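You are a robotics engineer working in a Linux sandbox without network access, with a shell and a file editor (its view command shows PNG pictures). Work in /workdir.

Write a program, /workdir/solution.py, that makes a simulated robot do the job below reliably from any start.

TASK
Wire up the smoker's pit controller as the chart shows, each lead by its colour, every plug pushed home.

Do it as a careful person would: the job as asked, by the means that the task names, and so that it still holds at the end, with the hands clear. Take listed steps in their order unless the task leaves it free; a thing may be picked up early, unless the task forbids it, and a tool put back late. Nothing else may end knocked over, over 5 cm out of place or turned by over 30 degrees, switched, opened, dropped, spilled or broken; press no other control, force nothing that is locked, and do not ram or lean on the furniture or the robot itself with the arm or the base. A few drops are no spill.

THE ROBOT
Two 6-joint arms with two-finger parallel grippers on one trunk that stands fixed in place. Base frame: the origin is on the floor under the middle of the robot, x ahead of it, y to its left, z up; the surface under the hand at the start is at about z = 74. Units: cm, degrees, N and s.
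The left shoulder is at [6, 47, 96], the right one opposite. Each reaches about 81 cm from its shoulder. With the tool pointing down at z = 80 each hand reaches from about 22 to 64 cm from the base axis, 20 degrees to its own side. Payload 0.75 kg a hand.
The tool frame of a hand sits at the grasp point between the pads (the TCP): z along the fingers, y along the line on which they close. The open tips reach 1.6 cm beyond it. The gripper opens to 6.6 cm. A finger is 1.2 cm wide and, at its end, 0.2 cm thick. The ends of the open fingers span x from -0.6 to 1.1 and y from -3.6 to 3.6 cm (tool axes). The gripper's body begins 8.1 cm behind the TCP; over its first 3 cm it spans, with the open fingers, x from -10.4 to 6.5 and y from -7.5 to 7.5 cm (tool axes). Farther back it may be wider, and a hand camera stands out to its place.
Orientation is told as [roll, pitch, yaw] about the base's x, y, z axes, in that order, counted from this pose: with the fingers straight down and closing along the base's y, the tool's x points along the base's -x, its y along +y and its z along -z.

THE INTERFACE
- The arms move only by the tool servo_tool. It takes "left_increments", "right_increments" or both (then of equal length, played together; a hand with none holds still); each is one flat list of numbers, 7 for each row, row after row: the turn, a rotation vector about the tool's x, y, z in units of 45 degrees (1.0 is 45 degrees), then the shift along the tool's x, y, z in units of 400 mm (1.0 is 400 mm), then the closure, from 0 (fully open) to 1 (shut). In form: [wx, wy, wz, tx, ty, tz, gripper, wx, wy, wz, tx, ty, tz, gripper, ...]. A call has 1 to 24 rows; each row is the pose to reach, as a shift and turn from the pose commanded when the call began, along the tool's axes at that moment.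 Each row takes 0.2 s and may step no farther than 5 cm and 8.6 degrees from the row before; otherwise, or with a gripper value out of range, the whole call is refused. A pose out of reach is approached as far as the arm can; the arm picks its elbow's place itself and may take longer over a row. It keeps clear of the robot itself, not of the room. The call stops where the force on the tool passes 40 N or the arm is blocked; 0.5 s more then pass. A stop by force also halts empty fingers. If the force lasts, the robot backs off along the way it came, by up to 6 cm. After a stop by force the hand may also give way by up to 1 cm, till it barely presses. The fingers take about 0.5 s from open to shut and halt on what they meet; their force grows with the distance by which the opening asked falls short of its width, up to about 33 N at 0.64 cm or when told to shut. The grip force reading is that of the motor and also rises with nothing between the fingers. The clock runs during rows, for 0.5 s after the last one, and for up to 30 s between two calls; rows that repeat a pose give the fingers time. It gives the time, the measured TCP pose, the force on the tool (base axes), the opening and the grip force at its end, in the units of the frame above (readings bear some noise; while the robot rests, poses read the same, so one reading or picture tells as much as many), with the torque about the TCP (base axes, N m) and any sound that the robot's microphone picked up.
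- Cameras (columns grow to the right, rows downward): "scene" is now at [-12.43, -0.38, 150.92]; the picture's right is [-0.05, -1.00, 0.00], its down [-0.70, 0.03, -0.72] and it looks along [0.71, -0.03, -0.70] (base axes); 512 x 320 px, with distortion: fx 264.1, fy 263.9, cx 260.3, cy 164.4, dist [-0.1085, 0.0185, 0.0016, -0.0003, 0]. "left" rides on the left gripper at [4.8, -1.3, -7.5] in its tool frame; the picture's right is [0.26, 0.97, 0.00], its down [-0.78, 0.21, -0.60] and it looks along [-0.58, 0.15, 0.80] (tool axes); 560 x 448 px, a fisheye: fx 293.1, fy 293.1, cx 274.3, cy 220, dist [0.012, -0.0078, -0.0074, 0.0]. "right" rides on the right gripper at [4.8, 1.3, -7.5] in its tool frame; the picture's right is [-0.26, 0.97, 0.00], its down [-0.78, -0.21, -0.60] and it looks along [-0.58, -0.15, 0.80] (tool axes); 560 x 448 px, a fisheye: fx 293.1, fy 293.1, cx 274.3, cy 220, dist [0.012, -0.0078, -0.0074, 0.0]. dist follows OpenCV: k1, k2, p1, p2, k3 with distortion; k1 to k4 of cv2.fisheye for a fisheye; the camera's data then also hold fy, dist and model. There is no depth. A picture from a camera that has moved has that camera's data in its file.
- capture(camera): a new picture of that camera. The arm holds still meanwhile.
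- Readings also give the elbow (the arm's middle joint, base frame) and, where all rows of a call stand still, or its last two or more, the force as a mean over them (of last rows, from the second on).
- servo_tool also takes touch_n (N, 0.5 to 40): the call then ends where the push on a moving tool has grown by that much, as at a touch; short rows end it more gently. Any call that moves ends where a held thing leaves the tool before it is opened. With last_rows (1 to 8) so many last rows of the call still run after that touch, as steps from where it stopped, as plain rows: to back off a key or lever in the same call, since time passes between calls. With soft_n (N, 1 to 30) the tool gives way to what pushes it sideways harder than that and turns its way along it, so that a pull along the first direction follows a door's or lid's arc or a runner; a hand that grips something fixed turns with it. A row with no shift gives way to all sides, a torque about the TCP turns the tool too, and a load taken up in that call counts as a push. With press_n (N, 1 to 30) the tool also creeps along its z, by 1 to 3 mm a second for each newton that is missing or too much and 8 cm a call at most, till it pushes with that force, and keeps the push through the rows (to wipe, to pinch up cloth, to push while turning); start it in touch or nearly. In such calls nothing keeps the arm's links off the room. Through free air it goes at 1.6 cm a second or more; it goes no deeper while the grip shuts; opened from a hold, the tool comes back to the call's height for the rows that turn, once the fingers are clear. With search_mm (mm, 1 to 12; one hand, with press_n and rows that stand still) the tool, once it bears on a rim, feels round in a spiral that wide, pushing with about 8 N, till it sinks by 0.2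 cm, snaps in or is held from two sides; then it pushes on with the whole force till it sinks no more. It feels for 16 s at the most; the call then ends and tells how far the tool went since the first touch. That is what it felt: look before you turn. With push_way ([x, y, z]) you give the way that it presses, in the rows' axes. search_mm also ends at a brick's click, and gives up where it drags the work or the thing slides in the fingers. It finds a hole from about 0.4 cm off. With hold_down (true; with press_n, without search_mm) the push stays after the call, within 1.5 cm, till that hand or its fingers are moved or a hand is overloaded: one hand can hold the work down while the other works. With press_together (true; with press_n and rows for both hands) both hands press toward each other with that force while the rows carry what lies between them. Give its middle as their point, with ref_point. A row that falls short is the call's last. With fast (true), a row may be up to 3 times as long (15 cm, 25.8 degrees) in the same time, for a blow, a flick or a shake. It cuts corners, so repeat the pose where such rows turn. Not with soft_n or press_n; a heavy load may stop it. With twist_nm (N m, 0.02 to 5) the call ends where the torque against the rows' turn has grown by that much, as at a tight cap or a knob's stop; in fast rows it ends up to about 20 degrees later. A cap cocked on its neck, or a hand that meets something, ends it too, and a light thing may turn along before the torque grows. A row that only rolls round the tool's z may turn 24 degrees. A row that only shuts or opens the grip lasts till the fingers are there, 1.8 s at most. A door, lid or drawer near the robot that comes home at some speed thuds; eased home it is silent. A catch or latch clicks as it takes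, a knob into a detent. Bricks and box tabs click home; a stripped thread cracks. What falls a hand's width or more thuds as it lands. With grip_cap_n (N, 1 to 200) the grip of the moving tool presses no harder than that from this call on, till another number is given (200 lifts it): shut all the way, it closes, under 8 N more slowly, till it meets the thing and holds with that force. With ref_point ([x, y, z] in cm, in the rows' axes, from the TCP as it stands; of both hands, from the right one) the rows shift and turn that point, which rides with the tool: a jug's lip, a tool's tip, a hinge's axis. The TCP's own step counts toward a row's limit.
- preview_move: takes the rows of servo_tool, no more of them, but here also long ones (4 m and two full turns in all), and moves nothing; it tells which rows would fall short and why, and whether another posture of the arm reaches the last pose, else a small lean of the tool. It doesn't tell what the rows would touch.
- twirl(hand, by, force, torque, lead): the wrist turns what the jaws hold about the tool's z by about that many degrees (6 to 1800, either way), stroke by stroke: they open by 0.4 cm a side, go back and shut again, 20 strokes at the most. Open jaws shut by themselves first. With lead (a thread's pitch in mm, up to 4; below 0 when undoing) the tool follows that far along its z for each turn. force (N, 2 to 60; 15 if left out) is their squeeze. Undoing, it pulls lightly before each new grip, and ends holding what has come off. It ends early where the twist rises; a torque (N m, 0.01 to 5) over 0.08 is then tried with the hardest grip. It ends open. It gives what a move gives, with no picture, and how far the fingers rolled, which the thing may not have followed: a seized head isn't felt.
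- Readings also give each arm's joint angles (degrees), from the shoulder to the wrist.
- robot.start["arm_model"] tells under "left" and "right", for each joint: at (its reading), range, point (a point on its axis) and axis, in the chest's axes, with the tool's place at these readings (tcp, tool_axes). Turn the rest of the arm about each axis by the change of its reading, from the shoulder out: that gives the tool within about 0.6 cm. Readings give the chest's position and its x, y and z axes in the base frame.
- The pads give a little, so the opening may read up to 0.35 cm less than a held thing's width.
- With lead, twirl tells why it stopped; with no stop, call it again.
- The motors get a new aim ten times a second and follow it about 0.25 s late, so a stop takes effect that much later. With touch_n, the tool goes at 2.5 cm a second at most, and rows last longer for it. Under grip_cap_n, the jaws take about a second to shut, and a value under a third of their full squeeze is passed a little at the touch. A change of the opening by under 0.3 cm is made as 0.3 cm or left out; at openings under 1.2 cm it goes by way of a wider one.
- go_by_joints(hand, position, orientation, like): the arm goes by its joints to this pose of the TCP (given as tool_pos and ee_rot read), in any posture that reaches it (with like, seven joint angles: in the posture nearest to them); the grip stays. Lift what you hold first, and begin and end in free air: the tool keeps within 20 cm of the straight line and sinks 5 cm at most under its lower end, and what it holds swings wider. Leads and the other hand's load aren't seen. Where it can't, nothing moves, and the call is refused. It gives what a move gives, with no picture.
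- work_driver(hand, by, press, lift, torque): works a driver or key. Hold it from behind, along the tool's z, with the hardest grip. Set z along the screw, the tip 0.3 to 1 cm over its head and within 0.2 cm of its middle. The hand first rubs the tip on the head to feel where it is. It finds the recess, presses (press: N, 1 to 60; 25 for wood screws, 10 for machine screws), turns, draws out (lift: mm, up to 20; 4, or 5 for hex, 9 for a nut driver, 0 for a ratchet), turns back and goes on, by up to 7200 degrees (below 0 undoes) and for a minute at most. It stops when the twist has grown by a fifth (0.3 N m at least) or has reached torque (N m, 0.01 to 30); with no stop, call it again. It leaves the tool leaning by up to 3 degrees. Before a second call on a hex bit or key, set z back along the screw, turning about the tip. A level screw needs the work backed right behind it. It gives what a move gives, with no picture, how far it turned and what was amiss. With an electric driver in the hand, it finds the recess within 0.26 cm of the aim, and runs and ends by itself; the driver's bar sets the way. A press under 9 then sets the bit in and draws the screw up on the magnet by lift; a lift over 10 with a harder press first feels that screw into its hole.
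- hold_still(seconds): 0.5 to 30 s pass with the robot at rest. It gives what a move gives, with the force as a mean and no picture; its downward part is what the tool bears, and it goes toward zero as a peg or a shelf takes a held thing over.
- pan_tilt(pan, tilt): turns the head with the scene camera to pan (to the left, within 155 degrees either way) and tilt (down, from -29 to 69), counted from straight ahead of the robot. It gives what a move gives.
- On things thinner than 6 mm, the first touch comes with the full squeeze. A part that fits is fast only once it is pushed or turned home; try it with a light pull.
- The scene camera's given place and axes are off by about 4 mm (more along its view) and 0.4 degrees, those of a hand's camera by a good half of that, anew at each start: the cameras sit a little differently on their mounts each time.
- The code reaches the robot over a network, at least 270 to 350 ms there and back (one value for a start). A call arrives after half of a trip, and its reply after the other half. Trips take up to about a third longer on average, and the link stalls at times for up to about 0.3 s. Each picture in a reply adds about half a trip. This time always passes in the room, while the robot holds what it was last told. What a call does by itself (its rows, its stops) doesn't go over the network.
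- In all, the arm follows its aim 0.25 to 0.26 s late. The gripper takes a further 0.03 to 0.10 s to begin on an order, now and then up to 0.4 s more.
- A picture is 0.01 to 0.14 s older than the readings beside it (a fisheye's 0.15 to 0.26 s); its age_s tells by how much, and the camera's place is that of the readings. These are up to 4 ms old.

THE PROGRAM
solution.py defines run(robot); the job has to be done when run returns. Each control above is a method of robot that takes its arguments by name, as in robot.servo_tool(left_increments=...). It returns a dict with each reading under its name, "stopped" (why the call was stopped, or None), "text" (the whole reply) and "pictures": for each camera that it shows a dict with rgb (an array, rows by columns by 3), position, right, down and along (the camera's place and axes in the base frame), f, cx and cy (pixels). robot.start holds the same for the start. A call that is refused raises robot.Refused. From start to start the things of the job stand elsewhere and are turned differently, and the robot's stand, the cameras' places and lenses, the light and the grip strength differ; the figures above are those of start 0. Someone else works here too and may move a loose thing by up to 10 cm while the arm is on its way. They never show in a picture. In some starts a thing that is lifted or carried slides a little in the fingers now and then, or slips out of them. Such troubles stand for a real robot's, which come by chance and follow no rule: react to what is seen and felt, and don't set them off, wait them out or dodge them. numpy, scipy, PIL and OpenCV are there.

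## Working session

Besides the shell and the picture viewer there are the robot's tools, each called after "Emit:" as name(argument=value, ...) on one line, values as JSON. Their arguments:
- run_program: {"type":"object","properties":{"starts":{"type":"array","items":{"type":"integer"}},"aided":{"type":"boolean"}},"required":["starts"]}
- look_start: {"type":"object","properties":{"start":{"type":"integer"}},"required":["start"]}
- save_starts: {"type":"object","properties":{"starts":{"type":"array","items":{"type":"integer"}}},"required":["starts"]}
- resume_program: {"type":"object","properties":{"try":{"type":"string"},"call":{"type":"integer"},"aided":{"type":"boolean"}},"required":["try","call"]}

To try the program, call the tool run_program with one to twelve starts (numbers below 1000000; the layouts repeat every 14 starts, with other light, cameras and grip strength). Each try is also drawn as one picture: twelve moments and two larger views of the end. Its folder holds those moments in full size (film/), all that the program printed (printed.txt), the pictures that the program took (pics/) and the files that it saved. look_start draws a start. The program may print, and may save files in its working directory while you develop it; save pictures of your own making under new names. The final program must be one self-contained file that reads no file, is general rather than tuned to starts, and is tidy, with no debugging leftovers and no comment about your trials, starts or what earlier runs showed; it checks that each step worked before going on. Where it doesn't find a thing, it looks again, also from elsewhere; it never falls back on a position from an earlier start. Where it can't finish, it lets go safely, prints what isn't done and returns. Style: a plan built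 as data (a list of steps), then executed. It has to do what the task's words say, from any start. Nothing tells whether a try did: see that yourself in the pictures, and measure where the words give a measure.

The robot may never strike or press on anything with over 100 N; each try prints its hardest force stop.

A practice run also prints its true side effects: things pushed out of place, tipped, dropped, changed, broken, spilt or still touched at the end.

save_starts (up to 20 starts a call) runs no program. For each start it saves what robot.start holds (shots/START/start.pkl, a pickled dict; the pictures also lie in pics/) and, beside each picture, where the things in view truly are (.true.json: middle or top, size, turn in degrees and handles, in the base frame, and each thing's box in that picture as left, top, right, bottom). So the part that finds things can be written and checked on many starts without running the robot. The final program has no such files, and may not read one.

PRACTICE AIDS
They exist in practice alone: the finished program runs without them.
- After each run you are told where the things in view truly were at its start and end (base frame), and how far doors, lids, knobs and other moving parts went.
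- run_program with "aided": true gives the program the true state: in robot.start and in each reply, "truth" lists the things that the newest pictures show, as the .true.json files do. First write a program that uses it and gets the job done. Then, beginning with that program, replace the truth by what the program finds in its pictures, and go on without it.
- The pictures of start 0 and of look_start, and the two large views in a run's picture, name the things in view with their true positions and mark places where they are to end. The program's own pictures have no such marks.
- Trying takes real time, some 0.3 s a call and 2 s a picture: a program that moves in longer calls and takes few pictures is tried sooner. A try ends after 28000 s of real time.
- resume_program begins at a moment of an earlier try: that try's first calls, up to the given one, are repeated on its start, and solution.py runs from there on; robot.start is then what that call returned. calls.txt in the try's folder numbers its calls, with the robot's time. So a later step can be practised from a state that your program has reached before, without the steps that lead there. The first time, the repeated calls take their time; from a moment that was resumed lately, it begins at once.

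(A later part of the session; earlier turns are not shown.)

```bash
cd /workdir && cat src/30_plug.py src/50_scene.py src/55_grip.py
```

```text
# ---------------------------------------------------------------- plugs in pictures

# Tints are log(red / green) and log(green / blue). A lead's channel rises from 0 to 1 between
# the two shares given of the way from the table's tint to the lead's.
WOOD_TINT = np.array([0.25, 0.28])
LEAD_TINTS = {
    "red": ((1.06, 0.12), 0.15, 0.9),
    "yellow": ((0.2, 1.1), 0.35, 0.95),
    "green": ((-0.64, 0.55), 0.2, 0.9),
    "blue": ((-0.43, -0.53), 0.35, 0.9),
    "black": ((0.04, 0.01), 0.25, 0.85),
}
CELL = 0.15
PLUG_SCORE, CLEAR_SCORE = 0.36, 0.5


def rounded_box(length, width, height, radius):
    ways = np.array([[a, b, c] for a in (0, 1) for b in (0, 1) for c in (0, 1) if a + b + c], float)
    corner = np.array([length, width, height]) / 2 - radius + radius * unit(ways)
    return np.vstack([corner * [a, b, c] for a in (-1, 1) for b in (-1, 1) for c in (-1, 1)])


@functools.cache
def plug_parts(colour):
    """The body, the boot and the first bit of cord of a plug, as convex solids."""
    ring = np.radians(np.arange(0, 360, 22.5))
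    boot = [[x, radius * np.cos(a), radius * np.sin(a)] for a in ring
            for x, radius in ((-BODY_LENGTH / 2, 0.47), (-BODY_LENGTH / 2 - BOOT_LENGTH, 0.32))]
    cord = [[x, 0.23 * np.cos(a), 0.23 * np.sin(a)] for a in ring for x in (-2.1, -3.2)]
    return rounded_box(BODY_LENGTH, BODY_WIDTH[colour], BODY_HEIGHT, BODY_ROUNDING), np.array(boot), np.array(cord)


def plug_outline(view, colour, seen):
    """The silhouette of a plug that has the pose `seen` in the camera's frame."""
    outline = Outline()
    parts = plug_parts(colour)
    towards = unit(seen[:3, 3])
    across = unit(np.cross(towards, [0, 1, 0]))
    axes = np.column_stack([across, np.cross(towards, across), towards])

    def flat(points):
        local = carry(seen, points) @ axes
        return (view.focal[0] * local[:, :2] / local[:, 2:]).astype(np.float32)

    rims = [cv2.convexHull(flat(part)) for part in parts]
    for index, part in enumerate(parts[:2]):
        first, corners = len(outline.rows), flat(part)
        ring = cv2.convexHull(corners, returnPoints=False)[:, 0]
        for a, b in zip(ring, np.roll(ring, -1)):
            count = int(np.linalg.norm(corners[a] - corners[b]) / 2.5 + 0.3)
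            if count:
                normal = unit(np.cross(part[b] - part[a], part[a] - inverse(seen)[:3, 3]))
                outline.line(part[a], part[b], normal * np.sign(normal @ (part.mean(0) - part[a])), count, 0, 0.6)
        if len(outline.rows) > first:
            free = [all(cv2.pointPolygonTest(rim, tuple(map(float, point)), True) < -1.5
                        for other, rim in enumerate(rims) if other != index)
                    for point in flat(outline.rows[first:, :3])]
            outline.rows = np.vstack([outline.rows[:first], outline.rows[first:][free]])
    return outline.rows


def colour_channels(view):
    """For each lead a channel that is about 1 on that lead and about 0 on the table and on the other leads."""
    logs = np.log(view.rgb + 12)
    tint = logs[..., :2] - logs[..., 1:]
    level, (red, green, blue) = view.rgb.max(-1), np.moveaxis(view.rgb, -1, 0)
    grid = np.arange(-20, -2, 0.5), np.arange(-12, 12, 0.5) + view.camera[1, 3]
    samples, shown = top_view(view, np.dstack([tint, level]), *grid, TABLE)
    wood = np.median(samples[shown], 0) if shown.sum() > 50 else np.r_[WOOD_TINT, 160]
    tint = tint - np.clip(wood[:2], WOOD_TINT - 0.1, WOOD_TINT + 0.1)
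    channels = {}
    for colour, (lead, low, high) in LEAD_TINTS.items():
        way = lead - WOOD_TINT
        along, aside = tint @ way / (way @ way), np.abs(tint @ unit(way[::-1] * [-1, 1]))
        channel = np.clip((along - low) / (high - low), 0, 1) * np.clip(2.5 - aside / (0.1 + 0.12 * way @ way), 0, 1)
        if colour == "black":
            channel *= np.clip(4 - 1.8 * along, 0, 1) * np.clip(2.6 - 2.6 * level / max(wood[2], 120), 0, 1)
        if colour == "yellow":      # It turns pale in strong light.
            channel = np.maximum(channel, np.clip((green - blue - np.abs(red - green) - 35) / 40, 0, 1))
        channels[colour] = channel.astype(np.float32)
    return channels


def fit_plug(views, colour, expected, spread, reaches, hidden=None):
    """Fits a plug near the pose `expected`; `spread` is the doubt about that pose, along and about the plug's axes."""
    def sight(view):
        seen = inverse(view.camera) @ expected
        return Sight(view, 2.2 * view.colours[colour][None], lambda at: plug_outline(view, colour, at),
                     lambda six: seen @ motion(six), hidden)

    fit = Fit([sight(view) for view in views], np.diag(np.square(spread)), reaches, swell=0.5)
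    return expected @ motion(fit.values), fit


def lying(x, y, yaw):
    return pose([x, y, LYING_HEIGHT], angles(yaw=yaw))


def plug_pattern(colour, plug, eye, size):
    """Weights that add up to 1 on a plug's shape, as seen from `eye` and laid on the table, and to -1 around it."""
    shape = np.zeros((size, size), np.uint8)
    for part in plug_parts(colour):
        points = carry(plug, part)
        flat = eye + (points - eye) * (eye[2] - LYING_HEIGHT) / (eye[2] - points[:, 2:])
        cells = 16 * ((flat[:, 1::-1] - plug[1::-1, 3]) / CELL + size // 2)
        cv2.fillConvexPoly(shape, cv2.convexHull(np.round(cells).astype(np.int32)), 1, shift=4)
    around = cv2.dilate(shape, cv2.getStructuringElement(cv2.MORPH_ELLIPSE, (9, 9))) - shape
    return (shape / shape.sum() - around / around.sum()).astype(np.float32)


def find_plugs(view, colour, least_in_view=0.96):
    """The plugs of this colour, taken as lying flat on the table: (score, pose), the clearest first."""
    eye = view.camera[:3, 3]
    reach = 4 + 1.3 * (eye[2] - TABLE)
    xs = np.arange(max(eye[0] - reach, -36), min(eye[0] + 1.5 * reach, -0.6), CELL)
    ys = np.arange(max(eye[1] - reach, -64), min(eye[1] + reach, 64), CELL)
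    lead, shown = top_view(view, view.colours[colour], xs, ys, LYING_HEIGHT)
    size, slack = 51, 7
    rim = size // 2 + slack
    lead, shown = np.pad(lead * shown, rim), np.pad(shown, rim)
    thick = cv2.GaussianBlur(lead, (0, 0), 0.45 / CELL)
    peaks = np.argwhere((thick > 0.42) & (thick == ndimage.maximum_filter(thick, int(2 / CELL))))
    found = []
    for row, column in sorted(peaks, key=lambda peak: -thick[tuple(peak)])[:8]:
        window = np.s_[row - rim:row + rim + 1, column - rim:column + rim + 1]
        x, y = xs[0] + (row - rim) * CELL, ys[0] + (column - rim) * CELL
        best = (0, None, 0)
        for yaw in range(-180, 180, 12):
            pattern = plug_pattern(colour, lying(x, y, yaw), eye, size)
            scores = cv2.matchTemplate(lead[window], pattern, cv2.TM_CCORR)
            i, j = np.unravel_index(np.argmax(scores), scores.shape)
            if scores[i, j] > best[0]:
                either_way = (pattern > 0) | (pattern[::-1, ::-1] > 0)
                in_view = shown[window][i:i + size, j:j + size][either_way].mean()
                best = (scores[i, j], lying(x + (i - slack) * CELL, y + (j - slack) * CELL, yaw), in_view)
        if best[0] > PLUG_SCORE and best[2] > least_in_view:
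            found.append(best[:2])
    return distinct(found)


def distinct(found):
    """Keeps the clearest of the finds that lie at the same place."""
    kept = []
    for score, plug in sorted(found, key=lambda find: -find[0]):
        if all(distance(plug, other) > 1.6 for _, other in kept):
            kept.append((score, plug))
    return kept


def measure_plug(views, colour, rough):
    """The pose of a plug on the table from close views. Its cord may hold it on its nose or on an edge.

    `rough` is its pose as found in the first view, taken as lying flat.
    """
    flat, best = fit_plug(views, colour, rough, [0.4, 0.4, 0.05, 1, 1, 6], (10, 6, 4, 2))
    plug = lying(*flat[:2, 3], heading(flat))
    if best.share > 0.88:
        return plug
    eye, score = views[0].camera[:3, 3], best.score + 0.12 * best.expected
    for height, nose_down in ((0.2, 0), (0.7, 12), (1.3, 28), (2.0, 45), (2.6, 15)):
        middle = rough[:3, 3] + (eye - rough[:3, 3]) * height / (eye[2] - LYING_HEIGHT)
        for roll, turn in ((0, 0), (45, 0), (0, 40), (0, -40), (0, 180)):
            guess = pose(middle, angles(roll, nose_down, heading(rough) + turn))
            other, fit = fit_plug(views, colour, guess, [0.6, 0.5, 0.5, 20, 12, 20], (14, 9, 6, 4, 2))
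            if fit.score > score and other[2, 3] > LYING_HEIGHT - 0.3:
                plug, score = other, fit.score
    return plug

# ---------------------------------------------------------------- the head camera

def find_board(view):
    """The board's x, y and yaw in the base frame, by its row of white plates, or None."""
    step = 0.2
    xs, ys = np.arange(40, 68, step), np.arange(-56, 56, step)
    white = np.log(top_view(view, view.rgb.min(-1), xs, ys, SOCKET_HEIGHT)[0] + 40)
    white = cv2.GaussianBlur(white, (0, 0), 0.6 / step) - cv2.GaussianBlur(white, (0, 0), 1.6 / step)
    best = (0.0, None)
    for yaw in np.arange(-10, 10.1, 0.5):
        layers = np.array([np.roll(white, tuple(-np.round(socket[:2] / step).astype(int)), (0, 1))
                           for socket in SOCKETS @ angles(yaw=yaw).T])
        score = np.minimum(layers, 0.15).mean(0) * (np.abs(ys) < 20)
        row, column = np.unravel_index(np.argmax(score), score.shape)
        if score[row, column] > best[0]:
            best = (score[row, column], np.array([xs[row], ys[column], SOCKET_HEIGHT, yaw]))
    return best[1] if best[0] > 0.05 else None


# ---------------------------------------------------------------- ways to hold a plug

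PITCHES = range(14, 43, 4)
HOVER = pose([-2.4, 0, -4])     # from the tool's pose at a plug to the one from which that plug is measured
PLUGGED_LENGTH = BODY_LENGTH + BOOT_LENGTH

# Where along a plug it is gripped, how high over the table the fingers then end, and how thick the part is.
Hold = collections.namedtuple("Hold", "along height thickness")
Way = collections.namedtuple("Way", "ease hand pitch")
# A plug in a hand: its colour, the socket that it is meant for, and where it lay.
Errand = collections.namedtuple("Errand", "colour socket origin")


def holds_on(colour):
    """The usual hold on a plug, and others for when that one fails: the last ones are on its boot and its cord."""
    width = BODY_WIDTH[colour]
    return [Hold(0, 0.35, width), Hold(0.4, 0.7, width), Hold(-0.7, 0.5, width), Hold(-1.5, 0.35, 1), Hold(-2.8, 0.2, 0.5)]


@functools.cache
def grip_pose(pitch, turn=0, height=0.35):
    """The tool's pose in the frame of a lying plug: its fingers lean back by `pitch` and end `height` over the table."""
    axes = tool_axes(pitch=-pitch)
    heel = np.array([-0.35, 0, height - BODY_HEIGHT / 2])
    return pose(axes=angles(yaw=turn)) @ pose(heel - axes @ FINGER_HEEL, axes)


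def squared(colour, plug):
    """The frame by which a plug is gripped. It follows the plug's roll only in part: shutting the fingers does the rest."""
    period = 90 if BODY_WIDTH[colour] == BODY_HEIGHT else 180
    roll = (roll_of(plug) + period / 2) % period - period / 2
    return pose(plug[:3, 3], angles(np.clip(roll, -18, 18), tilt(plug), heading(plug)))


def laid_flat(plug):
    return lying(*plug[:2, 3], heading(plug))


def over_table(tool):
    """The tool's pose, raised if its open fingers would touch the table."""
    lowest = carry(tool, FINGER_HEEL + [[x, y, 0] for x in (-1, 0) for y in (-1.3, 1.3)])[:, 2].min()
    return raised(tool, max(0, TABLE + 0.2 - lowest))


def clear_of_table(colour, tool, held):
    """The tool's pose, raised until neither the gripper nor the plug in it is below the table."""
    ends = carry(tool @ held, [tip_of(colour), [-BODY_LENGTH / 2 - BOOT_LENGTH, 0, 0]])
    body = carry(tool, GRIPPER[GRIPPER[:, 2] < -6])
    return raised(tool, max(0, LYING_HEIGHT - ends[:, 2].min(), TABLE + 0.7 - body[:, 2].min()))


def tip_of(colour):
    return np.array([BODY_LENGTH / 2 + PIN_LENGTH[colour], 0, 0])


def before_socket(colour, socket, gap, offset=(0, 0)):
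    """The pose of a plug whose tip is `gap` short of the socket's plate."""
    return pose([-gap, SOCKET_Y[socket] + offset[0], offset[1]] - tip_of(colour))


def in_socket(colour, socket):
    return before_socket(colour, socket, -PIN_LENGTH[colour])


def ease_at(hand, tool, plugged=(), slack=0.0):
    """The arm's ease in a pose, unless the gripper would meet the table, a case or the plug in one of these sockets."""
    x, y, z = carry(tool, GRIPPER).T
    blocks = [(0, *case) for case in CASES]
    blocks += [(-PLUGGED_LENGTH - 0.3, SOCKET_Y[name] - 1.2, SOCKET_Y[name] + 1.2, 1) for name in plugged]
    if z[GRIPPER[:, 2] < -6].min() < TABLE + 1 or any(
            ((x > front + slack) & (y > low - 0.5) & (y < high + 0.5) & (z < top - slack)).any()
            for front, low, high, top in blocks):
        return -9
    return hand.ease(tool)


def ease_of_plugging(hand, colour, socket, grip, slack=0.0):
    return min(ease_at(hand, in_socket(colour, socket) @ grip, slack=slack), hand.ease(before_socket(colour, socket, 4) @ grip))


def ways_into(hands, colour, socket):
    """The ways in which a plug can be brought into this socket."""
    eases = [(ease_of_plugging(hand, colour, socket, grip_pose(pitch)), hand, pitch) for hand in hands for pitch in PITCHES]
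    return [Way(ease - 0.02 * abs(pitch - 30), hand, pitch) for ease, hand, pitch in eases if ease > 0]


def aloft(tool):
    """The nearest pose to this one from which the gripper can move sideways freely."""
    back = min(0, -8 - tool[0, 3])
    x, _, z = carry(tool, GRIPPER).T
    return pose([back, 0, max(0, 5 - tool[2, 3], *(11 - z[x + back > -1.5]))]) @ tool
```

```bash
cd /workdir && cat src/40_hand.py; cat dev_hooks.py dev_job.py build.sh
```

```text
# ---------------------------------------------------------------- the arms

JOINTS = [0, 1, 3, 4, 5, 6]
STIFFNESS = np.array([3.1, 4.0, 7.0, 1.6, 2.5, 1.0])     # N m for a degree between command and joint
FULL_OPENING = 6.6
# Outermost points of the gripper in the tool's frame, with room to spare.
GRIPPER = np.array([[x, y, -7.7] for x in (-10.8, -8, -5.5, -3) for y in (-2.5, 2.5)]
                   + [[x, y, -7.7] for x in (-3, 3) for y in (-7.9, -5, 5, 7.9)]
                   + [[6.9, y, -6.9] for y in (-3, 3)]
                   + [[-0.4 + 0.355 * (z - 1.6), y, z] for y in (-1.6, 1.6) for z in (1.3, -0.5, -2, -3.5, -5, -6.5)])
PLATFORM_FRONT, PLATFORM_TOP, TABLE_EDGE = 19, 86, 23     # in the base frame


class Chain:
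    """The kinematics of one arm, in the base frame."""

    def __init__(self, start, name):
        model = start["arm_model"][name]
        chest = pose(start["chest position"], squared_up(np.array(start["chest axes"], float).T))
        self.rest = np.array(model["at"])[JOINTS]
        self.mirror = np.array([1, 1, 1, 1, 1, 1] if name == "left" else [-1, 1, 1, -1, 1, -1])
        self.points = carry(chest, model["point"])[JOINTS]
        self.axes = unit(np.array(model["axis"])[JOINTS] @ chest[:3, :3].T)
        self.tool = chest @ pose(model["tcp"], squared_up(np.array(model["tool_axes"]).T))
        self.shoulder = self.points[1]
        self.wrist = carry(inverse(self.tool), self.points[4])
        self.lengths = np.linalg.norm(self.points[[2, 4]] - self.points[[1, 2]], axis=1)
        self.zero = (self.mirror * self.rest)[:3] - self.arm_angles(self.points[4])

    def links(self, joints):
        moved = [np.eye(4)]
        for axis, point, turn in zip(self.axes, self.points, joints - self.rest):
            spin = rotation(axis * turn)
            moved.append(moved[-1] @ pose(point - spin @ point, spin))
        return moved

    def forward(self, joints):
        return self.links(joints)[-1] @ self.tool

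    def jacobian(self, joints):
        links = self.links(joints)
        tool = links[-1] @ self.tool
        axes = np.array([link[:3, :3] @ axis for link, axis in zip(links, self.axes)])
        points = np.array([carry(link, point) for link, point in zip(links, self.points)])
        return tool, np.vstack([np.radians(np.cross(axes, tool[:3, 3] - points)).T, axes.T])

    def solve(self, goal, joints):
        joints = np.array(joints, float)
        for _ in range(30):
            tool, jacobian = self.jacobian(joints)
            error = shortfall(goal, tool)
            if np.abs(error).max() < 1e-3:
                break
            step = np.linalg.solve(jacobian.T @ jacobian + 1e-4 * np.eye(6), jacobian.T @ error)
            joints += step * min(1, 15 / np.abs(step).max())
        return joints

    def reach(self, place, joints):
        """Turns the first three joints until the TCP is at this place."""
        joints = np.array(joints, float)
        for _ in range(6):
            tool, jacobian = self.jacobian(joints)
            slopes = jacobian[:3, :3]
            joints[:3] += np.linalg.solve(slopes.T @ slopes + 1e-3 * np.eye(3), slopes.T @ (place - tool[:3, 3]))
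        return joints

    def line(self, first, last, shares):
        """Postures between two others, with the TCP on a straight line and the wrist's joints turning evenly."""
        a, b = self.forward(first)[:3, 3], self.forward(last)[:3, 3]
        return [self.reach(a + share * (b - a), first + share * (last - first)) for share in shares]

    def arm_angles(self, wrist):
        """The arm's bearing to the right, the upper arm's lean and the elbow's bend, for a place of the wrist."""
        way, (upper, lower) = wrist - self.shoulder, self.lengths
        span = min(np.linalg.norm(way), upper + lower - 1e-6)
        lean = np.arctan2(np.hypot(*way[:2]), way[2]) - np.arccos((span ** 2 + upper ** 2 - lower ** 2) / (2 * span * upper))
        bend = np.arccos((span ** 2 - upper ** 2 - lower ** 2) / (2 * upper * lower))
        return np.degrees([-np.arctan2(way[1], way[0]), lean, bend])

    def posture(self, tool):
        """The joint angles for a tool pose, with the wrist bent the usual way."""
        arm = self.arm_angles(carry(tool, self.wrist))
        frame = angles(pitch=arm[1] + arm[2] - 90, yaw=-arm[0])
        (xz, yz, zz), (xx, xy) = tool[:3, 2] @ frame, frame[:, 0] @ tool[:3, :2]
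        wrist = np.degrees([np.arctan2(-yz, -zz), np.arccos(np.clip(xz, -1, 1)), np.arctan2(-xy, -xx)])
        return self.mirror * np.r_[arm + self.zero, wrist]

    def stretch(self, tool):
        """How far the wrist is from the shoulder."""
        return np.linalg.norm(carry(tool, self.wrist) - self.shoulder)


class Hand:
    """An arm with its gripper and camera. All poses that it takes and gives are true poses in the board frame.

    Every picture of the board refines `state`: the board's place and yaw, and the offsets of the joint readings.
    """

    def __init__(self, robot, name):
        self.robot, self.name, self.side = robot, name, 1 if name == "left" else -1
        self.chain = Chain(robot.start, name)
        self.joints, self.closure, self.heard = self.chain.rest, 0.0, collections.Counter()
        self.gripped = self.held = None     # a plug's pose in the tool's frame: as it was gripped, and as last seen
        self.errand = None
        self.read(robot.start)
        self.start_from_reading()
        self.given_mount = inverse(self.reading) @ View(robot.start["pictures"][name]).given
        self.mount = self.given_mount
        self.begin(np.zeros(4))

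    def begin(self, board):
        """Starts afresh from a rough place and yaw of the board."""
        self.state, self.seen_at = np.r_[board, np.zeros(6)], self.joints
        self.doubt = np.diag(np.square([0.7, 0.7, 0.3, 1.0, 1.5, 1.5, 1.5, 3.0, 3.0, 3.0]))

    def read(self, reply):
        self.stopped = reply.get("stopped")
        self.heard.update(sound for sound in ("snap", "pop") if sound in str(reply.get("heard")))
        self.reading = pose(reply[self.name + "_tool_pos"], tool_axes(*reply[self.name + "_ee_rot"]))
        self.joints = self.chain.solve(self.reading, np.array(reply[self.name + "_joint angles"])[JOINTS])
        self.opening = reply[self.name + "_opening"]
        self.force = np.array(reply[self.name + "_force"], float)

    @staticmethod
    def board_of(state):
        return pose(state[:3], angles(yaw=state[3]))

    def tool_of(self, state):
        return inverse(self.board_of(state)) @ self.chain.forward(self.joints + state[4:])

    @property
    def tool(self):
        return self.tool_of(self.state)

    @property
    def camera(self):
        return self.tool @ self.mount

    def placed(self, tool):
        """A pose of the board frame in the base frame."""
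        return self.board_of(self.state) @ tool

    def from_base(self, place, **turn):
        """The tool's pose at a place in the base frame."""
        return inverse(self.board_of(self.state)) @ pose(place, tool_axes(**turn))

    def ease(self, tool):
        """1 for a pose that the arm takes easily, below 0 for one out of reach, awkward or on the robot's platform."""
        tool = self.placed(tool)
        stretch = self.chain.stretch(tool)
        roll, bend, spin = np.abs(self.chain.posture(tool)[3:])
        x, _, z = carry(tool, GRIPPER).T
        return min(1, (59.2 - stretch) / 3, (stretch - 20) / 3, (bend - 7) / 10, (120 - bend) / 10, (130 - roll) / 30,
                   (165 - spin) / 20, np.maximum(x - PLATFORM_FRONT, z - PLATFORM_TOP).min())

    # moving

    def start_from_reading(self):
        """The joints are meant to be at `aim`. The pose commanded, `order`, leads them by `slack` and `trim`."""
        self.order, self.aim, self.slack, self.trim = self.reading, self.joints, np.zeros(6), np.zeros(6)

    def order_for(self, joints):
        tool = self.chain.forward(joints + self.slack)
        return pose(tool[:3, 3] + self.trim[:3], rotation(self.trim[3:]) @ tool[:3, :3])

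    def send(self, orders):
        """Plays commanded poses, one a row, or more rows where a step is too long for one."""
        path = []
        for last, order in zip([self.order] + orders, orders):
            step = difference(last, order)
            count = 1 + int(max(np.linalg.norm(step[:3]) / 4.8, np.linalg.norm(step[3:]) / 8))
            path += [last @ motion(step * (index + 1) / count) for index in range(count)]
        for first in range(0, len(path), 24):
            part = path[first:first + 24]
            steps = [difference(self.order, order) for order in part]
            rows = [np.r_[step[3:] / 45, step[:3] / 40, self.closure] for step in steps]
            self.read(self.robot.servo_tool(**{self.name + "_increments": np.ravel(rows).tolist()}))
            self.order = part[-1]
            if self.stopped:
                self.start_from_reading()
                return

    def follow(self, path):
        """Goes through postures, one a row, leading the big joints by the band within which friction holds them."""
        orders = []
        for joints in path:
            play = np.array([0.15, 0.021 * self.chain.stretch(self.chain.forward(joints)), 0.45, 0, 0, 0])
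            share = np.clip(np.abs(joints - self.aim) / 0.06 - 0.3, 0, 1)
            self.slack, self.aim = self.slack + share * (np.sign(joints - self.aim) * play - self.slack), joints
            orders.append(self.order_for(joints))
        self.send(orders + orders[-1:] * 2)
        if self.stopped:
            raise Trouble(f"the {self.name} arm was stopped: {self.stopped}")
        self.trim = np.clip(self.trim + 0.6 * shortfall(self.chain.forward(self.aim), self.reading), -2, 2)

    def posture(self, tool):
        """The true joint angles for a tool pose."""
        return self.chain.solve(self.placed(tool), self.chain.posture(self.placed(tool)))

    def move(self, *goals, speed=3.0):
        """Goes on straight lines through the tool poses given, at up to `speed` cm a row."""
        path, here = [], self.aim + self.state[4:]
        for goal in goals:
            there = self.posture(goal)
            tools = [self.chain.forward(joints) for joints in self.chain.line(here, there, np.linspace(0, 1, 7))]
            steps = np.array([difference(a, b) for a, b in zip(tools, tools[1:])])
            count = 1 + int(max(6 * np.linalg.norm(steps[:, :3], axis=1).max() / speed,
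                                6 * np.linalg.norm(steps[:, 3:], axis=1).max() / 5.5, np.abs(there - here).max() / 10))
            shares = np.arange(1, count + 1) / count
            if goal is goals[-1] and count > 1:
                shares = np.r_[shares[:-1], 1 - 0.3 / count, 1]
            path += self.chain.line(here, there, shares)
            here = there
        self.follow([joints - self.state[4:] for joints in path])

    def creep(self, *goals):
        """Goes slowly from pose to pose, and learns at each by how much the arm trails."""
        for goal in goals:
            self.move(goal, speed=0.6)

    def lean(self, point, forces):
        """Bears on what the tool touches at `point`, with one force for each row."""
        jacobian = self.chain.jacobian(self.joints)[1]
        lever = self.reading[:3, :3] @ point
        metres = (np.degrees(jacobian[:3]).T + np.cross(jacobian[3:].T, lever)) / 100
        turns = np.array(forces) @ angles(yaw=self.state[3]).T @ metres.T / STIFFNESS
        self.send([self.order_for(self.joints + turn) for turn in turns])
        self.aim = self.joints

    def set_fingers(self, opening):
        self.closure = 1 - opening / FULL_OPENING
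        self.send([self.order] * 3)

    # looking

    def picture(self):
        view = View(self.robot.capture(camera=self.name)["pictures"][self.name])
        self.reading = view.given @ inverse(self.given_mount)
        self.joints = self.chain.solve(self.reading, self.joints)
        view.hidden = finger_mask(view, self.mount, self.opening, (1, -1), 2)
        return view

    def fit_board(self, view, channels, reaches, start=None):
        sight = Sight(view, channels, lambda seen: BOARD_OUTLINE,
                      lambda change: inverse(self.tool_of(self.state + change) @ self.mount), None)
        return Fit([sight], self.doubt, reaches, start)

    def guesses(self, view, channels):
        """Changes of the state for which the plates of the board come to lie on white patches."""
        camera = self.camera
        size = view.focal[0] * PLATE / np.linalg.norm(SOCKETS - camera[:3, 3], axis=1).min()
        white = cv2.GaussianBlur(channels[0], (0, 0), 0.5 * size) - cv2.GaussianBlur(channels[0], (0, 0), 1.3 * size)
        plates = carry(inverse(camera), SOCKETS)
        turns = np.mgrid[-13:13.1:0.65, -13:13.1:0.65, -14:14.1:2].reshape(3, -1).T
        uv = view.pixels(plates @ Rotation.from_rotvec(turns, degrees=True).as_matrix())
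        scores = (ndimage.map_coordinates(white, [uv[..., 1], uv[..., 0]], order=1) * view.shows(uv)).sum(1)
        slopes = np.column_stack([difference(camera, self.tool_of(self.state + 0.01 * e) @ self.mount) / 0.01
                                  for e in np.eye(10)])
        gain = self.doubt @ slopes.T @ np.linalg.inv(slopes @ self.doubt @ slopes.T + 0.01 * np.eye(6))
        for _ in range(8):
            best = turns[np.argmax(scores)]
            scores[(np.abs(turns - best) < [2, 2, 5]).all(1)] = -np.inf
            yield gain @ np.r_[0, 0, 0, best]

    def look(self, search=False):
        """Takes a picture and refines the state by it. `view.located` tells whether the board was made out."""
        view = self.picture()
        drift = min(0.25, 0.04 + 0.02 * np.abs(self.joints - self.seen_at).max())
        self.doubt = self.doubt + np.diag(np.square([0.01, 0.01, 0.01, 0.01] + [0.5 * drift] * 3 + [drift] * 3))
        self.seen_at = self.joints
        channels = board_channels(view)
        if search:
            fit = max((self.fit_board(view, channels, (14, 9, 6, 4, 2), start) for start in self.guesses(view, channels)),
                      key=lambda fit: np.sum(fit.matched[:, 9] < 2) + 0.3 * len(fit.matched))
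        else:
            fit = self.fit_board(view, channels, (7, 4, 2))
            if fit.share < 0.6:
                wider = self.fit_board(view, channels, (14, 9, 6, 4, 2))
                fit = wider if len(wider.matched) > 1.25 * len(fit.matched) + 5 else fit
        view.located = len(fit.matched) >= 25 and fit.share > (0.55 if search else 0.35)
        if view.located:
            self.state, self.doubt = self.state + fit.values, fit.covariance
        view.camera = self.camera
        return view

    def find_mount(self):
        """Finds from the edges of the open fingers how the camera sits on the gripper."""
        view = self.picture()
        view.hidden[:] = 0
        warmth = view.rgb[..., 0] - 0.55 * view.rgb[..., 2]
        channels = (warmth / np.median(warmth[40:130, 150:410]) / 0.3)[None]
        rows = finger_outline(self.opening)
        sight = Sight(view, channels, lambda seen: rows, lambda six: inverse(self.given_mount) @ motion(six), None)
        fits = [Fit([sight], np.diag(np.square([0.2, 0.2, 0.2, 0.15, 0.15, 0.15])), (12, 8, 5, 3, 2), [x, y, 0, 0, 0, 0])
                for x, y in ((0, 0), (0.3, 0), (-0.3, 0), (0, 0.25), (0, -0.25))]
        fit = max(fits, key=lambda fit: fit.share)
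        if fit.share > 0.6:
            self.mount = inverse(motion(fit.values)) @ self.given_mount
        return fit.share > 0.6


# ---- development hooks
import pickle, time as _time
np.set_printoptions(suppress=True, precision=2, linewidth=200)
DEV=dict(log=[],calls=[],truth={},n=0)
_f=open('dbg.txt','w')
def dbg(*a):
    print(*a,file=_f,flush=True)
class Spy:
    def __init__(s,r): s._r=r; s.calls=0; s.t=0
    def __getattr__(s,k):
        v=getattr(s._r,k)
        if k in('start','Refused'): return v
        def f(**kw):
            o=v(**kw); s.calls+=1; DEV['n']=s.calls
            if 'time' in o: s.t=o['time']; DEV['calls'].append((s.calls,k,kw,{a:b for a,b in o.items() if a not in('pictures','truth','arm_model')}))
            if 'truth' in o: DEV['truth']=o['truth']
            if k=='capture': DEV['pic']=o['pictures'][kw['camera']]
            extra=[l for l in o['text'].split('\n') if not l.startswith(('time:','left_','right_','chest','head pan','taken','left joints','right joints','stops so far'))]
            if extra: dbg('   #%d'%s.calls,extra)
            return o
        return f
def tool_str(T):
    from scipy.spatial.transform import Rotation as Rot
    return '%s %s'%(T[:3,3].round(2),Rot.from_matrix(T[:3,:3]@np.diag([-1.,1,-1])).as_euler('xyz',degrees=True).round(1))
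def plug_str(T):
    from scipy.spatial.transform import Rotation as Rot
    return '%s %s'%(T[:3,3].round(2),Rot.from_matrix(T[:3,:3]).as_euler('xyz',degrees=True).round(1))
def true_plugs(colour):
    T=DEV['truth']; T=T['things'] if isinstance(T,dict) else T
    return [t for t in T if t['name']==colour+' plug']
def snap(hand,tag,**kw):
    DEV['log'].append(dict(n=DEV['n'],tag=tag,pic=DEV['pic'],truth=DEV['truth'],hand=hand.name,mount=hand.mount,tool=hand.tool,opening=hand.opening,state=hand.state,doubt=hand.doubt,joints=hand.joints,**kw))
_look=Hand.look
def look(self,*a,**k):
    t0=self.tool; v=_look(self,*a,**k)
    dbg('  #%d look %s %s jump %s'%(DEV['n'],self.name,'' if v.located else 'LOST',difference(t0,self.tool)))
    snap(self,'look'); return v
Hand.look=look
def dump(): pickle.dump(DEV['log'],open('log.pkl','wb')); pickle.dump(DEV['calls'],open('calls.pkl','wb'))

NAMES=[s[0].__name__ for s in PLAN]
def true_near(hand,colour,P,r=4):
    if not DEV['truth']: return None
    B=hand.board_of(hand.state);p=carry(B,P[:3,3]);T=true_plugs(colour)
    if not T: return None
    t=min(T,key=lambda t:np.linalg.norm(t['centre']-p))
    return 'true %s %.0f tilt %s mine %s'%(t['centre'],wrapped(t['yaw']+90),90-t['tilt'],p.round(1).tolist())
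def show(a):
    if isinstance(a,Hand): return a.name+('' if a.held is None else ':%s:%s'%a.errand[:2])
    if isinstance(a,np.ndarray) and a.shape==(4,4): return plug_str(a)
    if isinstance(a,Hold): return 'hold%.1f'%a.along
    if isinstance(a,(list,tuple)): return '['+' '.join(show(x) for x in a[:4])+']' if len(a)<5 else '[..]'
    if isinstance(a,View): return 'view'
    if isinstance(a,float): return '%.2f'%a
    return str(a)
def trace(cls,name,args=True):
    f=getattr(cls,name); static=isinstance(cls.__dict__[name],staticmethod)
    def g(*a,**k):
        t0=_time.process_time()
        if args: dbg('#%d t=%.0f %s(%s)'%(DEV['n'],DEV['spy'].t,name,', '.join(show(x) for x in (a if static else a[1:]))))
        try: r=f(*a,**k)
        except Trouble as e: dbg('   !! %s: %s'%(name,e)); raise
        if r is not None and not isinstance(r,View): dbg('   -> %s %s'%(name,show(r)))
        return r
    setattr(cls,name,staticmethod(g) if static else g)
for n in 'calibrate survey locate examine pick lay_down insert plug_in gap_at push_home let_go take_hold put_away withdraw tow check_wiring part lay_out'.split():
    if hasattr(Job,n): trace(Job,n)
for n in 'choose watch_plug'.split(): trace(Job,n,False)
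_fp=fit_plug
def fit_plug(view,colour,expected,spread,reaches,hidden=None):
    P,f=_fp(view,colour,expected,spread,reaches,hidden)
    if DEV.get('quiet'): return P,f
    dbg('     fit',colour,f.values,'%d/%d'%(len(f.matched),f.expected),plug_str(P),true_near(DEV['hand'],colour,P))
    DEV['log'][-1].setdefault('fits',[]).append((colour,P,expected))
    return P,f
_mp=measure_plug
def measure_plug(views,colour,rough):
    DEV['quiet']=1;P=_mp(views,colour,rough);DEV['quiet']=0
    f=_fp(views,colour,P,[.01]*6,(2,))[1]
    dbg('     measured',colour,'%d/%d'%(len(f.matched),f.expected),plug_str(P),true_near(DEV['hand'],colour,P))
    DEV['log'][-1].setdefault('fits',[]).append((colour,P,rough));DEV['log'][-2].setdefault('fits',[]).append((colour,P,rough))
    return P
_read=Hand.read
def read(self,reply):
    DEV['hand']=self;_read(self,reply);self.torque=np.array(reply[self.name+'_torque'])
Hand.read=read
_lean=Hand.lean
def lean(self,point,forces):
    _lean(self,point,forces);c,s,_=self.errand;held=self.held
    dbg('     #%d lean'%DEV['n'],forces[-1][0],'F',self.force,'T',self.torque,'tip',carry(self.tool@held,tip_of(c))-[0,SOCKET_Y[s],0],dict(+self.heard) or '','STOP' if self.stopped else '')
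Hand.lean=lean
def creep(self,*goals):
    for goal in goals:
        self.move(goal,speed=0.6);dbg('     #%d creep err'%DEV['n'],carry(self.tool,FINGER_HEEL)-carry(goal,FINGER_HEEL),'F',self.force,'T',self.torque,'trim',self.trim[:3])
Hand.creep=creep
_ct=Job.contact
def contact(self,*a):
    r=_ct(self,*a);dbg('   contact',a,r);return r
Job.contact=contact
_sf=Hand.set_fingers
def set_fingers(self,o):
    _sf(self,o);dbg('     #%d fingers %.1f -> %.2f'%(DEV['n'],o,self.opening),'F',self.force,'q',self.joints.round())
Hand.set_fingers=set_fingers
PLAN=[(getattr(Job,n),*s[1:]) for n,s in zip(NAMES,PLAN)]
_run=run
def run(robot):
    robot=DEV['spy']=Spy(robot)
    try: _run(robot)
    finally:
        dump();dbg('END t=%.0f calls=%d cpu=%.0f'%(robot.t,robot.calls,_time.process_time()))
#!/bin/bash
cd /workdir; cat src/*.py "$@" > solution.py; python3 -m py_compile solution.py
```

```bash
cd /workdir && cat dev_test.py tr.sh full.sh; python3 sm.py 015; ls runs/015* | head -30
```

```text
_wire=Job.wire
def wire(self,colour):
    k=int(abs(self.robot.start['left_tool_pos'][0]*100))
    if colour=='blue' and k%3==0 and not self.anchors('blue'):
        dbg('TEST narrow side')
        self.attempt(Job.plug_in,'blue','damper MOTOR')
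        hand=self.fetch('blue','controller DAMPER');grip=inverse(hand.gripped);spot=hand.errand.origin
        tool=max((clear_of_table(colour,spot@pose(axes=angles(r))@grip,hand.held) for r in(75,-75)),key=hand.ease)
        hand.move(raised(tool,4));hand.move(tool);self.let_go(hand)
    if colour==['yellow','green','black','yellow','red'][k%5] and not self.anchors(colour):
        dbg('TEST lay_out')
        self.survey(*self.stations(colour)[0])
        s=min(CHART[colour],key=lambda name:-abs(SOCKET_Y[name]-self.likely_y(colour)))
        if self.attempt(Job.plug_in,colour,s): self.attempt(Job.lay_out,colour,s)
    _wire(self,colour)
PLAN=[(wire,*s[1:]) if s[0] is _wire else s for s in PLAN]
#!/bin/bash
# tr.sh RUN from to : top-level trace
grep -E "^#|!!|heard|->  ?(locate|gap_at|push_home|choose)|measured|fingers 0.0|STOP" runs/$1/dbg.txt | grep -v -E "survey\(|let_go\(|withdraw|draw_free|push_home\(" | awk -v a=$2 -v b=$3 '{ if (match($0,/#[0-9]+/)) n=substr($0,RSTART+1,RLENGTH-1)+0; if (n>=a && n<=b) print }' | sed -E 's/controller //; s/ +/ /g; s/F \[.*q /q /; s/\[0\. 0\. /[/g; s/\[ ?-?0\. -?0\. /[/g; s/ -3\.85//g' | cut -c1-${W:-130}
#!/bin/bash
awk -v a=$2 -v b=$3 '{ if (match($0,/#[0-9]+/)) n=substr($0,RSTART+1,RLENGTH-1)+0; if (n>=a && n<=b) print }' runs/$1/dbg.txt | sed -E 's/controller //; s/ +/ /g; s/\[ /[/g; s/ T \[[^]]*\]//; s/ trim .*//' | cut -c1-${W:-170}
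42 PART#37:lhplhpwwi+i+ bluC#122:lhpi+ redC#166:lhpi+ greD#206:lhpwi=!dlhpdhpi~!d(thud)l! greC#348:l! yelC#364:lhpi+ LAY_OUT#402:T(POP)i+ yelD#438:lhpi+ blaC#478:lhpi+ blaD#515:lhpi+ || greD#577:l! greC#596:l! greD#633:l! greC#652:l! greD#689:l! greC#708:l! greD#745:l! greC#764:l!
44 bluD#37:lhpi+lhpd redD#111:lhpi+ redC#150:lhpi+ greD#191:lhpdhpi+ greC#250:lhpi+ yelC#293:lhpi+ LAY_OUT#344:T(POP)i+ yelD#380:lhpdhpi+ blaC#440:lhpi+ blaD#477:lhpi+ || bluC#533:lhpi+
45 bluD#37:lhpi+lhp bluC#113:lhpi+ redD#161:lhpi+ redC#205:lhpi+ greD#247:lhpdhpwi+ greC#314:lhpdhpi+ yelC#378:lhp(POP)i~!dlhpi+ LAY_OUT#447:T(POP)i-+ yelD#503:lhpi+ blaC#546:lhpi+ blaD#594:lhpi+ || redD#658:l! LAY_OUT#677:T(POP)i~!!d redD#733:lhpi+ redC#776:lhpi+
46 bluD#40:lhpi+ bluC#81:lhpi+ redD#138:lhpwi+ redC#180:lhpi+ greD#222:lhpdhpwi+ greC#284:lhpdhpi+ yelC#354:lhpi+ yelD#395:lhpi+ blaC#436:lhpi+ LAY_OUT#473:T(POP)i+ blaD#508:lhpi+ ||
47 bluD#40:lhpi+ bluC#79:lhplhpdhpi+ redD#161:lhpwi+ redC#203:lhpi+ greD#245:lhpw!dlhpwi+ greC#314:lhpi+ yelC#360:lhpi+ LAY_OUT#401:T(POP)i+ yelD#437:lhpi+ blaC#479:lhpi+ blaD#516:lhpi+ || bluD#576:T(POP)=dlhpi+
48 bluD#37:lhpi+lhpd redC#107:lhpi+ redD#146:lhpi+ greD#186:lhpdhpi+ LAY_OUT#247:T(POP)i+ greC#283:lhpdhpi+ yelC#357:lhpdhhpdhpi+ yelD#442:lhpi+ blaC#484:lhpi+ blaD#534:lhpi+ || bluC#589:lhpi~!dlhpd!!lhpi+
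51 PART#37:lhplhpwwi+i+ bluC#123:lhpi+ redC#167:lhpi+ greD#207:lhpdhpwi+ LAY_OUT#270:T(POP)wi+ greC#309:lhpi+ yelC#357:lhpi+ yelD#396:lhpi+ blaC#439:lhpi+ blaD#478:lhp!lhpdhpi+ ||
52 bluD#37:lhpi+lhpd redD#102:lhpi+ redC#138:lhpi+ greD#177:lhpdhpi+ greC#238:lhpi+ yelC#282:lhpi!=!T+ LAY_OUT#340:T(POP)i+ yelD#376:lhpi+ blaC#421:lhpi+ blaD#459:lhpi+ || bluC#515:lhpi~!dlhpi+
54 bluD#39:lhpi+ bluC#77:lhpi+ redD#117:lhpi+ LAY_OUT#157:T(POP)i+ redC#192:lhpi+ greD#232:lhp!lhpdhpwi+ greC#322:lhpdhpi+ yelC#387:lhp(POP)i+ yelD#429:lhpi+ blaC#470:lhpi-+ blaD#526:lhpi+ || redD#590:lhpi+
56 PART#37:lhplhpwwi+i+ bluC#123:lh! redC#140:lhpi+ greD#183:lhpi+ LAY_OUT#223:T(POP)i+ greC#258:lhpi+ yelC#299:lhpi+ yelD#337:lhpi+ blaC#379:lhpi+ blaD#416:l! || blaD#447:l! LAY_OUT#461:T(POP)i+ blaD#495:lhpi+ bluC#534:lhpi+
65 PART#37:lhplhpwwi+i+ bluC#122:lhpi+ redC#166:lhpi+ greD#206:lhpdhpwi+ greC#272:lhpdhpi+ yelC#336:lhpi+ yelD#373:lhpi+ blaC#414:lhpi+ blaD#455:lhplhpd(POP)!lhpdhpi+ || bluD#592:lhpi+
70 PART#37:lhplhpwwi+i+ bluC#122:lhpdhpi+ redC#192:lhpi+ greD#232:lhpw!dlhpdhpdhpdhpi+ greC#365:lhpdhpi+ yelC#427:lhpi+ yelD#465:lhpi+ blaC#506:lhpi+ LAY_OUT#543:T(POP)i+ blaD#578:lhpi~!dlhpi+ || bluC#666:T(POP)=dlhpi+
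runs/015_start42:
calls.pkl
calls.txt
dbg.txt
film
film.png
log.pkl
pics
printed.txt
solution.py

runs/015_start44:
calls.pkl
calls.txt
dbg.txt
film
film.png
log.pkl
pics
printed.txt
solution.py

runs/015_start45:
calls.pkl
calls.txt
dbg.txt
film
film.png
log.pkl
pics
```

```bash
cd /workdir && ./full.sh 015_start52 300 342 | grep -v "creep err" | head -90
```

```text
 #300 ['hardest press of base, trunk or arm so far: 39 N']
 #301 ['hardest press of base, trunk or arm so far: 39 N']
 #302 ['hardest press of base, trunk or arm so far: 39 N']
#302 t=622 insert(right:yellow:PIT)
 #303 ['hardest press of base, trunk or arm so far: 39 N']
 #304 ['hardest press of base, trunk or arm so far: 39 N']
 #305 look right jump [-0.09 -0.07 0.12 0.05 -0.11 0.18]
 fit yellow [0.13 -0.02 0.11 -0.04 0.76 0.05] 41/44 [-5.02 4.09 0.15] [0.3 0.8 0. ] true [49.2, -0.9, 78.6] 1 tilt 0 mine [49.4, -1.5, 78.5]
 fit yellow [0.11 -0.02 0.12 -0.06 0.9 0.05] 41/44 [-5.03 4.09 0.16] [0.2 0.9 0. ] true [49.2, -0.9, 78.6] 1 tilt 0 mine [49.4, -1.5, 78.5]
 fit yellow [0.17 -0.02 0.01 -0.01 35.71 0.07] 41/44 [-5.01 4.08 0.15] [0.3 0.7 0.1] true [49.2, -0.9, 78.6] 1 tilt 0 mine [49.4, -1.5, 78.5]
 fit yellow [-0.35 -0.04 -0.06 0. 20.48 0.77] 25/77 [-5.2 4.06 -0.3 ] [-0.5 -49.5 0.8] true [49.2, -0.9, 78.6] 1 tilt 0 mine [49.2, -1.5, 78.0]
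 fit yellow [0.05 -0.05 -0.02 -0.09 14.79 -0.65] 20/47 [-5.11 4.06 0. ] [-0.2 44.8 -0.6] true [49.2, -0.9, 78.6] 1 tilt 0 mine [49.3, -1.5, 78.3]
 #306 ['hardest press of base, trunk or arm so far: 39 N']
 #307 ['hardest press of base, trunk or arm so far: 39 N']
 #308 look right jump [-0. -0.04 0.04 -0.01 -0. -0.01]
 fit yellow [0.13 -0.02 0.11 -0.04 0.69 0.17] 38/44 [-3.91 4.2 0.08] [0.2 -0.4 0.2] true [50.3, -0.8, 78.6] 0 tilt -1 mine [50.5, -1.4, 78.4]
 fit yellow [0.11 -0.02 0.12 -0.07 0.86 0.12] 38/44 [-3.92 4.2 0.08] [0.2 -0.2 0.1] true [50.3, -0.8, 78.6] 0 tilt -1 mine [50.5, -1.4, 78.4]
 fit yellow [0.19 -0.04 -0.09 0.08 32.13 -0.07] 35/52 [-3.83 4.18 0. ] [0.4 -4. -0.1] true [50.3, -0.8, 78.6] 0 tilt -1 mine [50.6, -1.4, 78.3]
 fit yellow [-0.33 -0.05 -0.27 -0.04 19.14 0.56] 25/79 [-3.89 4.17 -0.43] [-0.4 -52. 0.6] true [50.3, -0.8, 78.6] 0 tilt -1 mine [50.5, -1.4, 77.9]
 fit yellow [0.05 -0.05 0. -0.1 16.21 -0.72] 19/49 [-3.99 4.17 -0.06] [-0.4 45.1 -0.8] true [50.3, -0.8, 78.6] 0 tilt -1 mine [50.4, -1.4, 78.3]
 #309 ['hardest press of base, trunk or arm so far: 39 N']
 #310 ['hardest press of base, trunk or arm so far: 39 N']
 #311 ['hardest press of base, trunk or arm so far: 39 N']
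 #312 ['hardest press of base, trunk or arm so far: 39 N']
 #313 ['hardest press of base, trunk or arm so far: 39 N']
#313 t=638 push_home(right:yellow:PIT)
 #314 ['hardest press of base, trunk or arm so far: 39 N']
 #314 lean 8 F [-5.1 1.4 1.7] tip [0.45 0.01 0.02] 
 #315 ['hardest press of base, trunk or arm so far: 39 N']
 #315 lean 14 F [-9.6 2.2 1.3] tip [0.87 -0.02 0.18] 
 #316 ['hardest press of base, trunk or arm so far: 39 N']
 #316 lean 19 F [-22. -7.3 1.5] tip [1.02 -0.01 0.16] 
 #317 ['hardest press of base, trunk or arm so far: 39 N', 'stopped in row 6 (right hand): the force on the tool passed its limit at 40 N (the readings are from after the
 #317 lean 24 F [5.8 8.3 0.2] tip [1.03 0.03 0.15] STOP
 #318 ['hardest press of base, trunk or arm so far: 39 N']
 #318 lean 29 F [-19.7 4.3 -3.2] tip [1.15 0.01 0.14] 
 #319 ['hardest press of base, trunk or arm so far: 39 N']
 #319 lean 36 F [-30.5 -2. -3.8] tip [1.28 0. 0.16] 
 #320 ['hardest press of base, trunk or arm so far: 39 N']
 #320 lean -2 F [3.3 0.4 -1.7] tip [1.26 0.03 0.19] 
#320 t=660 withdraw(right:yellow:PIT)
 #321 ['hardest press of base, trunk or arm so far: 39 N', 'stopped in row 3 (right hand): the force on the tool passed its limit at 40 N (the readings are from after the
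 !! withdraw: the right arm was stopped: stopped in row 3 (right hand): the force on the tool passed its limit at 40 N (the readings are from after the stop); the command
 !! push_home: the right arm was stopped: stopped in row 3 (right hand): the force on the tool passed its limit at 40 N (the readings are from after the stop); the comman
 !! insert: the right arm was stopped: stopped in row 3 (right hand): the force on the tool passed its limit at 40 N (the readings are from after the stop); the commanded
#321 t=661 put_away(right:yellow:PIT)
#321 t=661 let_go(right:yellow:PIT)
 #322 ['hardest press of base, trunk or arm so far: 39 N']
 #322 fingers 2.4 -> 2.39 F [4.7 7.8 -0.6] q [56. 58. 57. -49. 49. 82.]
 #323 ['hardest press of base, trunk or arm so far: 39 N']
#323 t=666 gap_at(yellow, PIT)
 #324 ['hardest press of base, trunk or arm so far: 39 N']
 #325 look right jump [0.01 -0.03 0.01 0.04 0.15 0.02]
 fit yellow [-0.22 -0.01 -0. 1.41 0.33 0.98] 44/47 [-1.62 4.19 -0. ] [1.4 0.3 1. ] true [52.6, -0.8, 78.5] 1 tilt 0 mine [52.8, -1.4, 78.3]
 fit yellow [0.54 -0.01 0.02 1.75 0.43 1.25] 44/45 [-1.66 4.19 0.02] [1.8 0.4 1.3] true [52.6, -0.8, 78.5] 1 tilt 0 mine [52.7, -1.4, 78.4]
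 -> gap_at 0.22
#325 t=667 take_hold(yellow, PIT, 0.22)
 #326 ['hardest press of base, trunk or arm so far: 39 N']
 #327 ['hardest press of base, trunk or arm so far: 39 N']
 #328 ['hardest press of base, trunk or arm so far: 39 N']
 #329 ['hardest press of base, trunk or arm so far: 39 N']
 #330 ['hardest press of base, trunk or arm so far: 39 N']
 #331 ['hardest press of base, trunk or arm so far: 39 N']
 #332 ['hardest press of base, trunk or arm so far: 39 N']
 #333 ['hardest press of base, trunk or arm so far: 39 N']
 #333 fingers 0.0 -> 1.18 F [-12.6 -16.5 4.6] q [55. 59. 54. -46. 50. 81.]
 -> take_hold right:yellow:PIT
#333 t=682 push_home(right:yellow:PIT)
 #334 ['hardest press of base, trunk or arm so far: 39 N']
 #334 lean 8 F [-21.4 -18.2 3.6] tip [1.29 0.04 0.07] 
 #335 ['heard: snap', 'hardest press of base, trunk or arm so far: 39 N']
 #335 lean 14 F [-14.6 0.2 4.3] tip [1.5 0.04 0.02] {'snap': 1} 
 #336 ['hardest press of base, trunk or arm so far: 39 N']
 #336 lean -2 F [-13. -15.4 6.7] tip [1.49 0.08 0.01] {'snap': 1} 
#336 t=691 let_go(right:yellow:PIT)
 #337 ['hardest press of base, trunk or arm so far: 39 N']
 #337 fingers 2.4 -> 2.39 F [0.9 2.6 0.5] q [55. 59. 53. -45. 50. 79.]
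 #338 ['hardest press of base, trunk or arm so far: 39 N']
 -> push_home True
#338 t=696 gap_at(yellow, PIT)
 #339 ['hardest press of base, trunk or arm so far: 39 N']
 #340 look right jump [0. -0.05 0.05 0.07 0.08 -0. ]
 fit yellow [-0.04 0.01 -0.01 6.59 0.13 -0.79] 42/43 [-1.44 4.21 -0.01] [6.6 0.2 -0.8] true [52.8, -0.8, 78.5] 0 tilt 0 mine [52.9, -1.4, 78.3]
 fit yellow [0.73 0.02 0.01 6.4 0.68 -1.04] 42/43 [-1.47 4.22 0.01] [6.4 0.7 -1. ] true [52.8, -0.8, 78.5] 0 tilt 0 mine [52.9, -1.4, 78.3]
 -> gap_at 0.04
#340 t=697 lay_out(yellow, PIT)
#340 t=697 gap_at(yellow, PIT)
 #341 ['hardest press of base, trunk or arm so far: 39 N']
 #342 look right jump [-0. -0.05 0.05 0.04 0.06 0.05]
 fit yellow [-0.03 0.01 -0.01 6.03 0.16 -0.46] 42/43 [-1.43 4.21 -0.01] [6. 0.2 -0.5] true [52.8, -0.8, 78.5] 0 tilt 0 mine [53.0, -1.4, 78.3]
```

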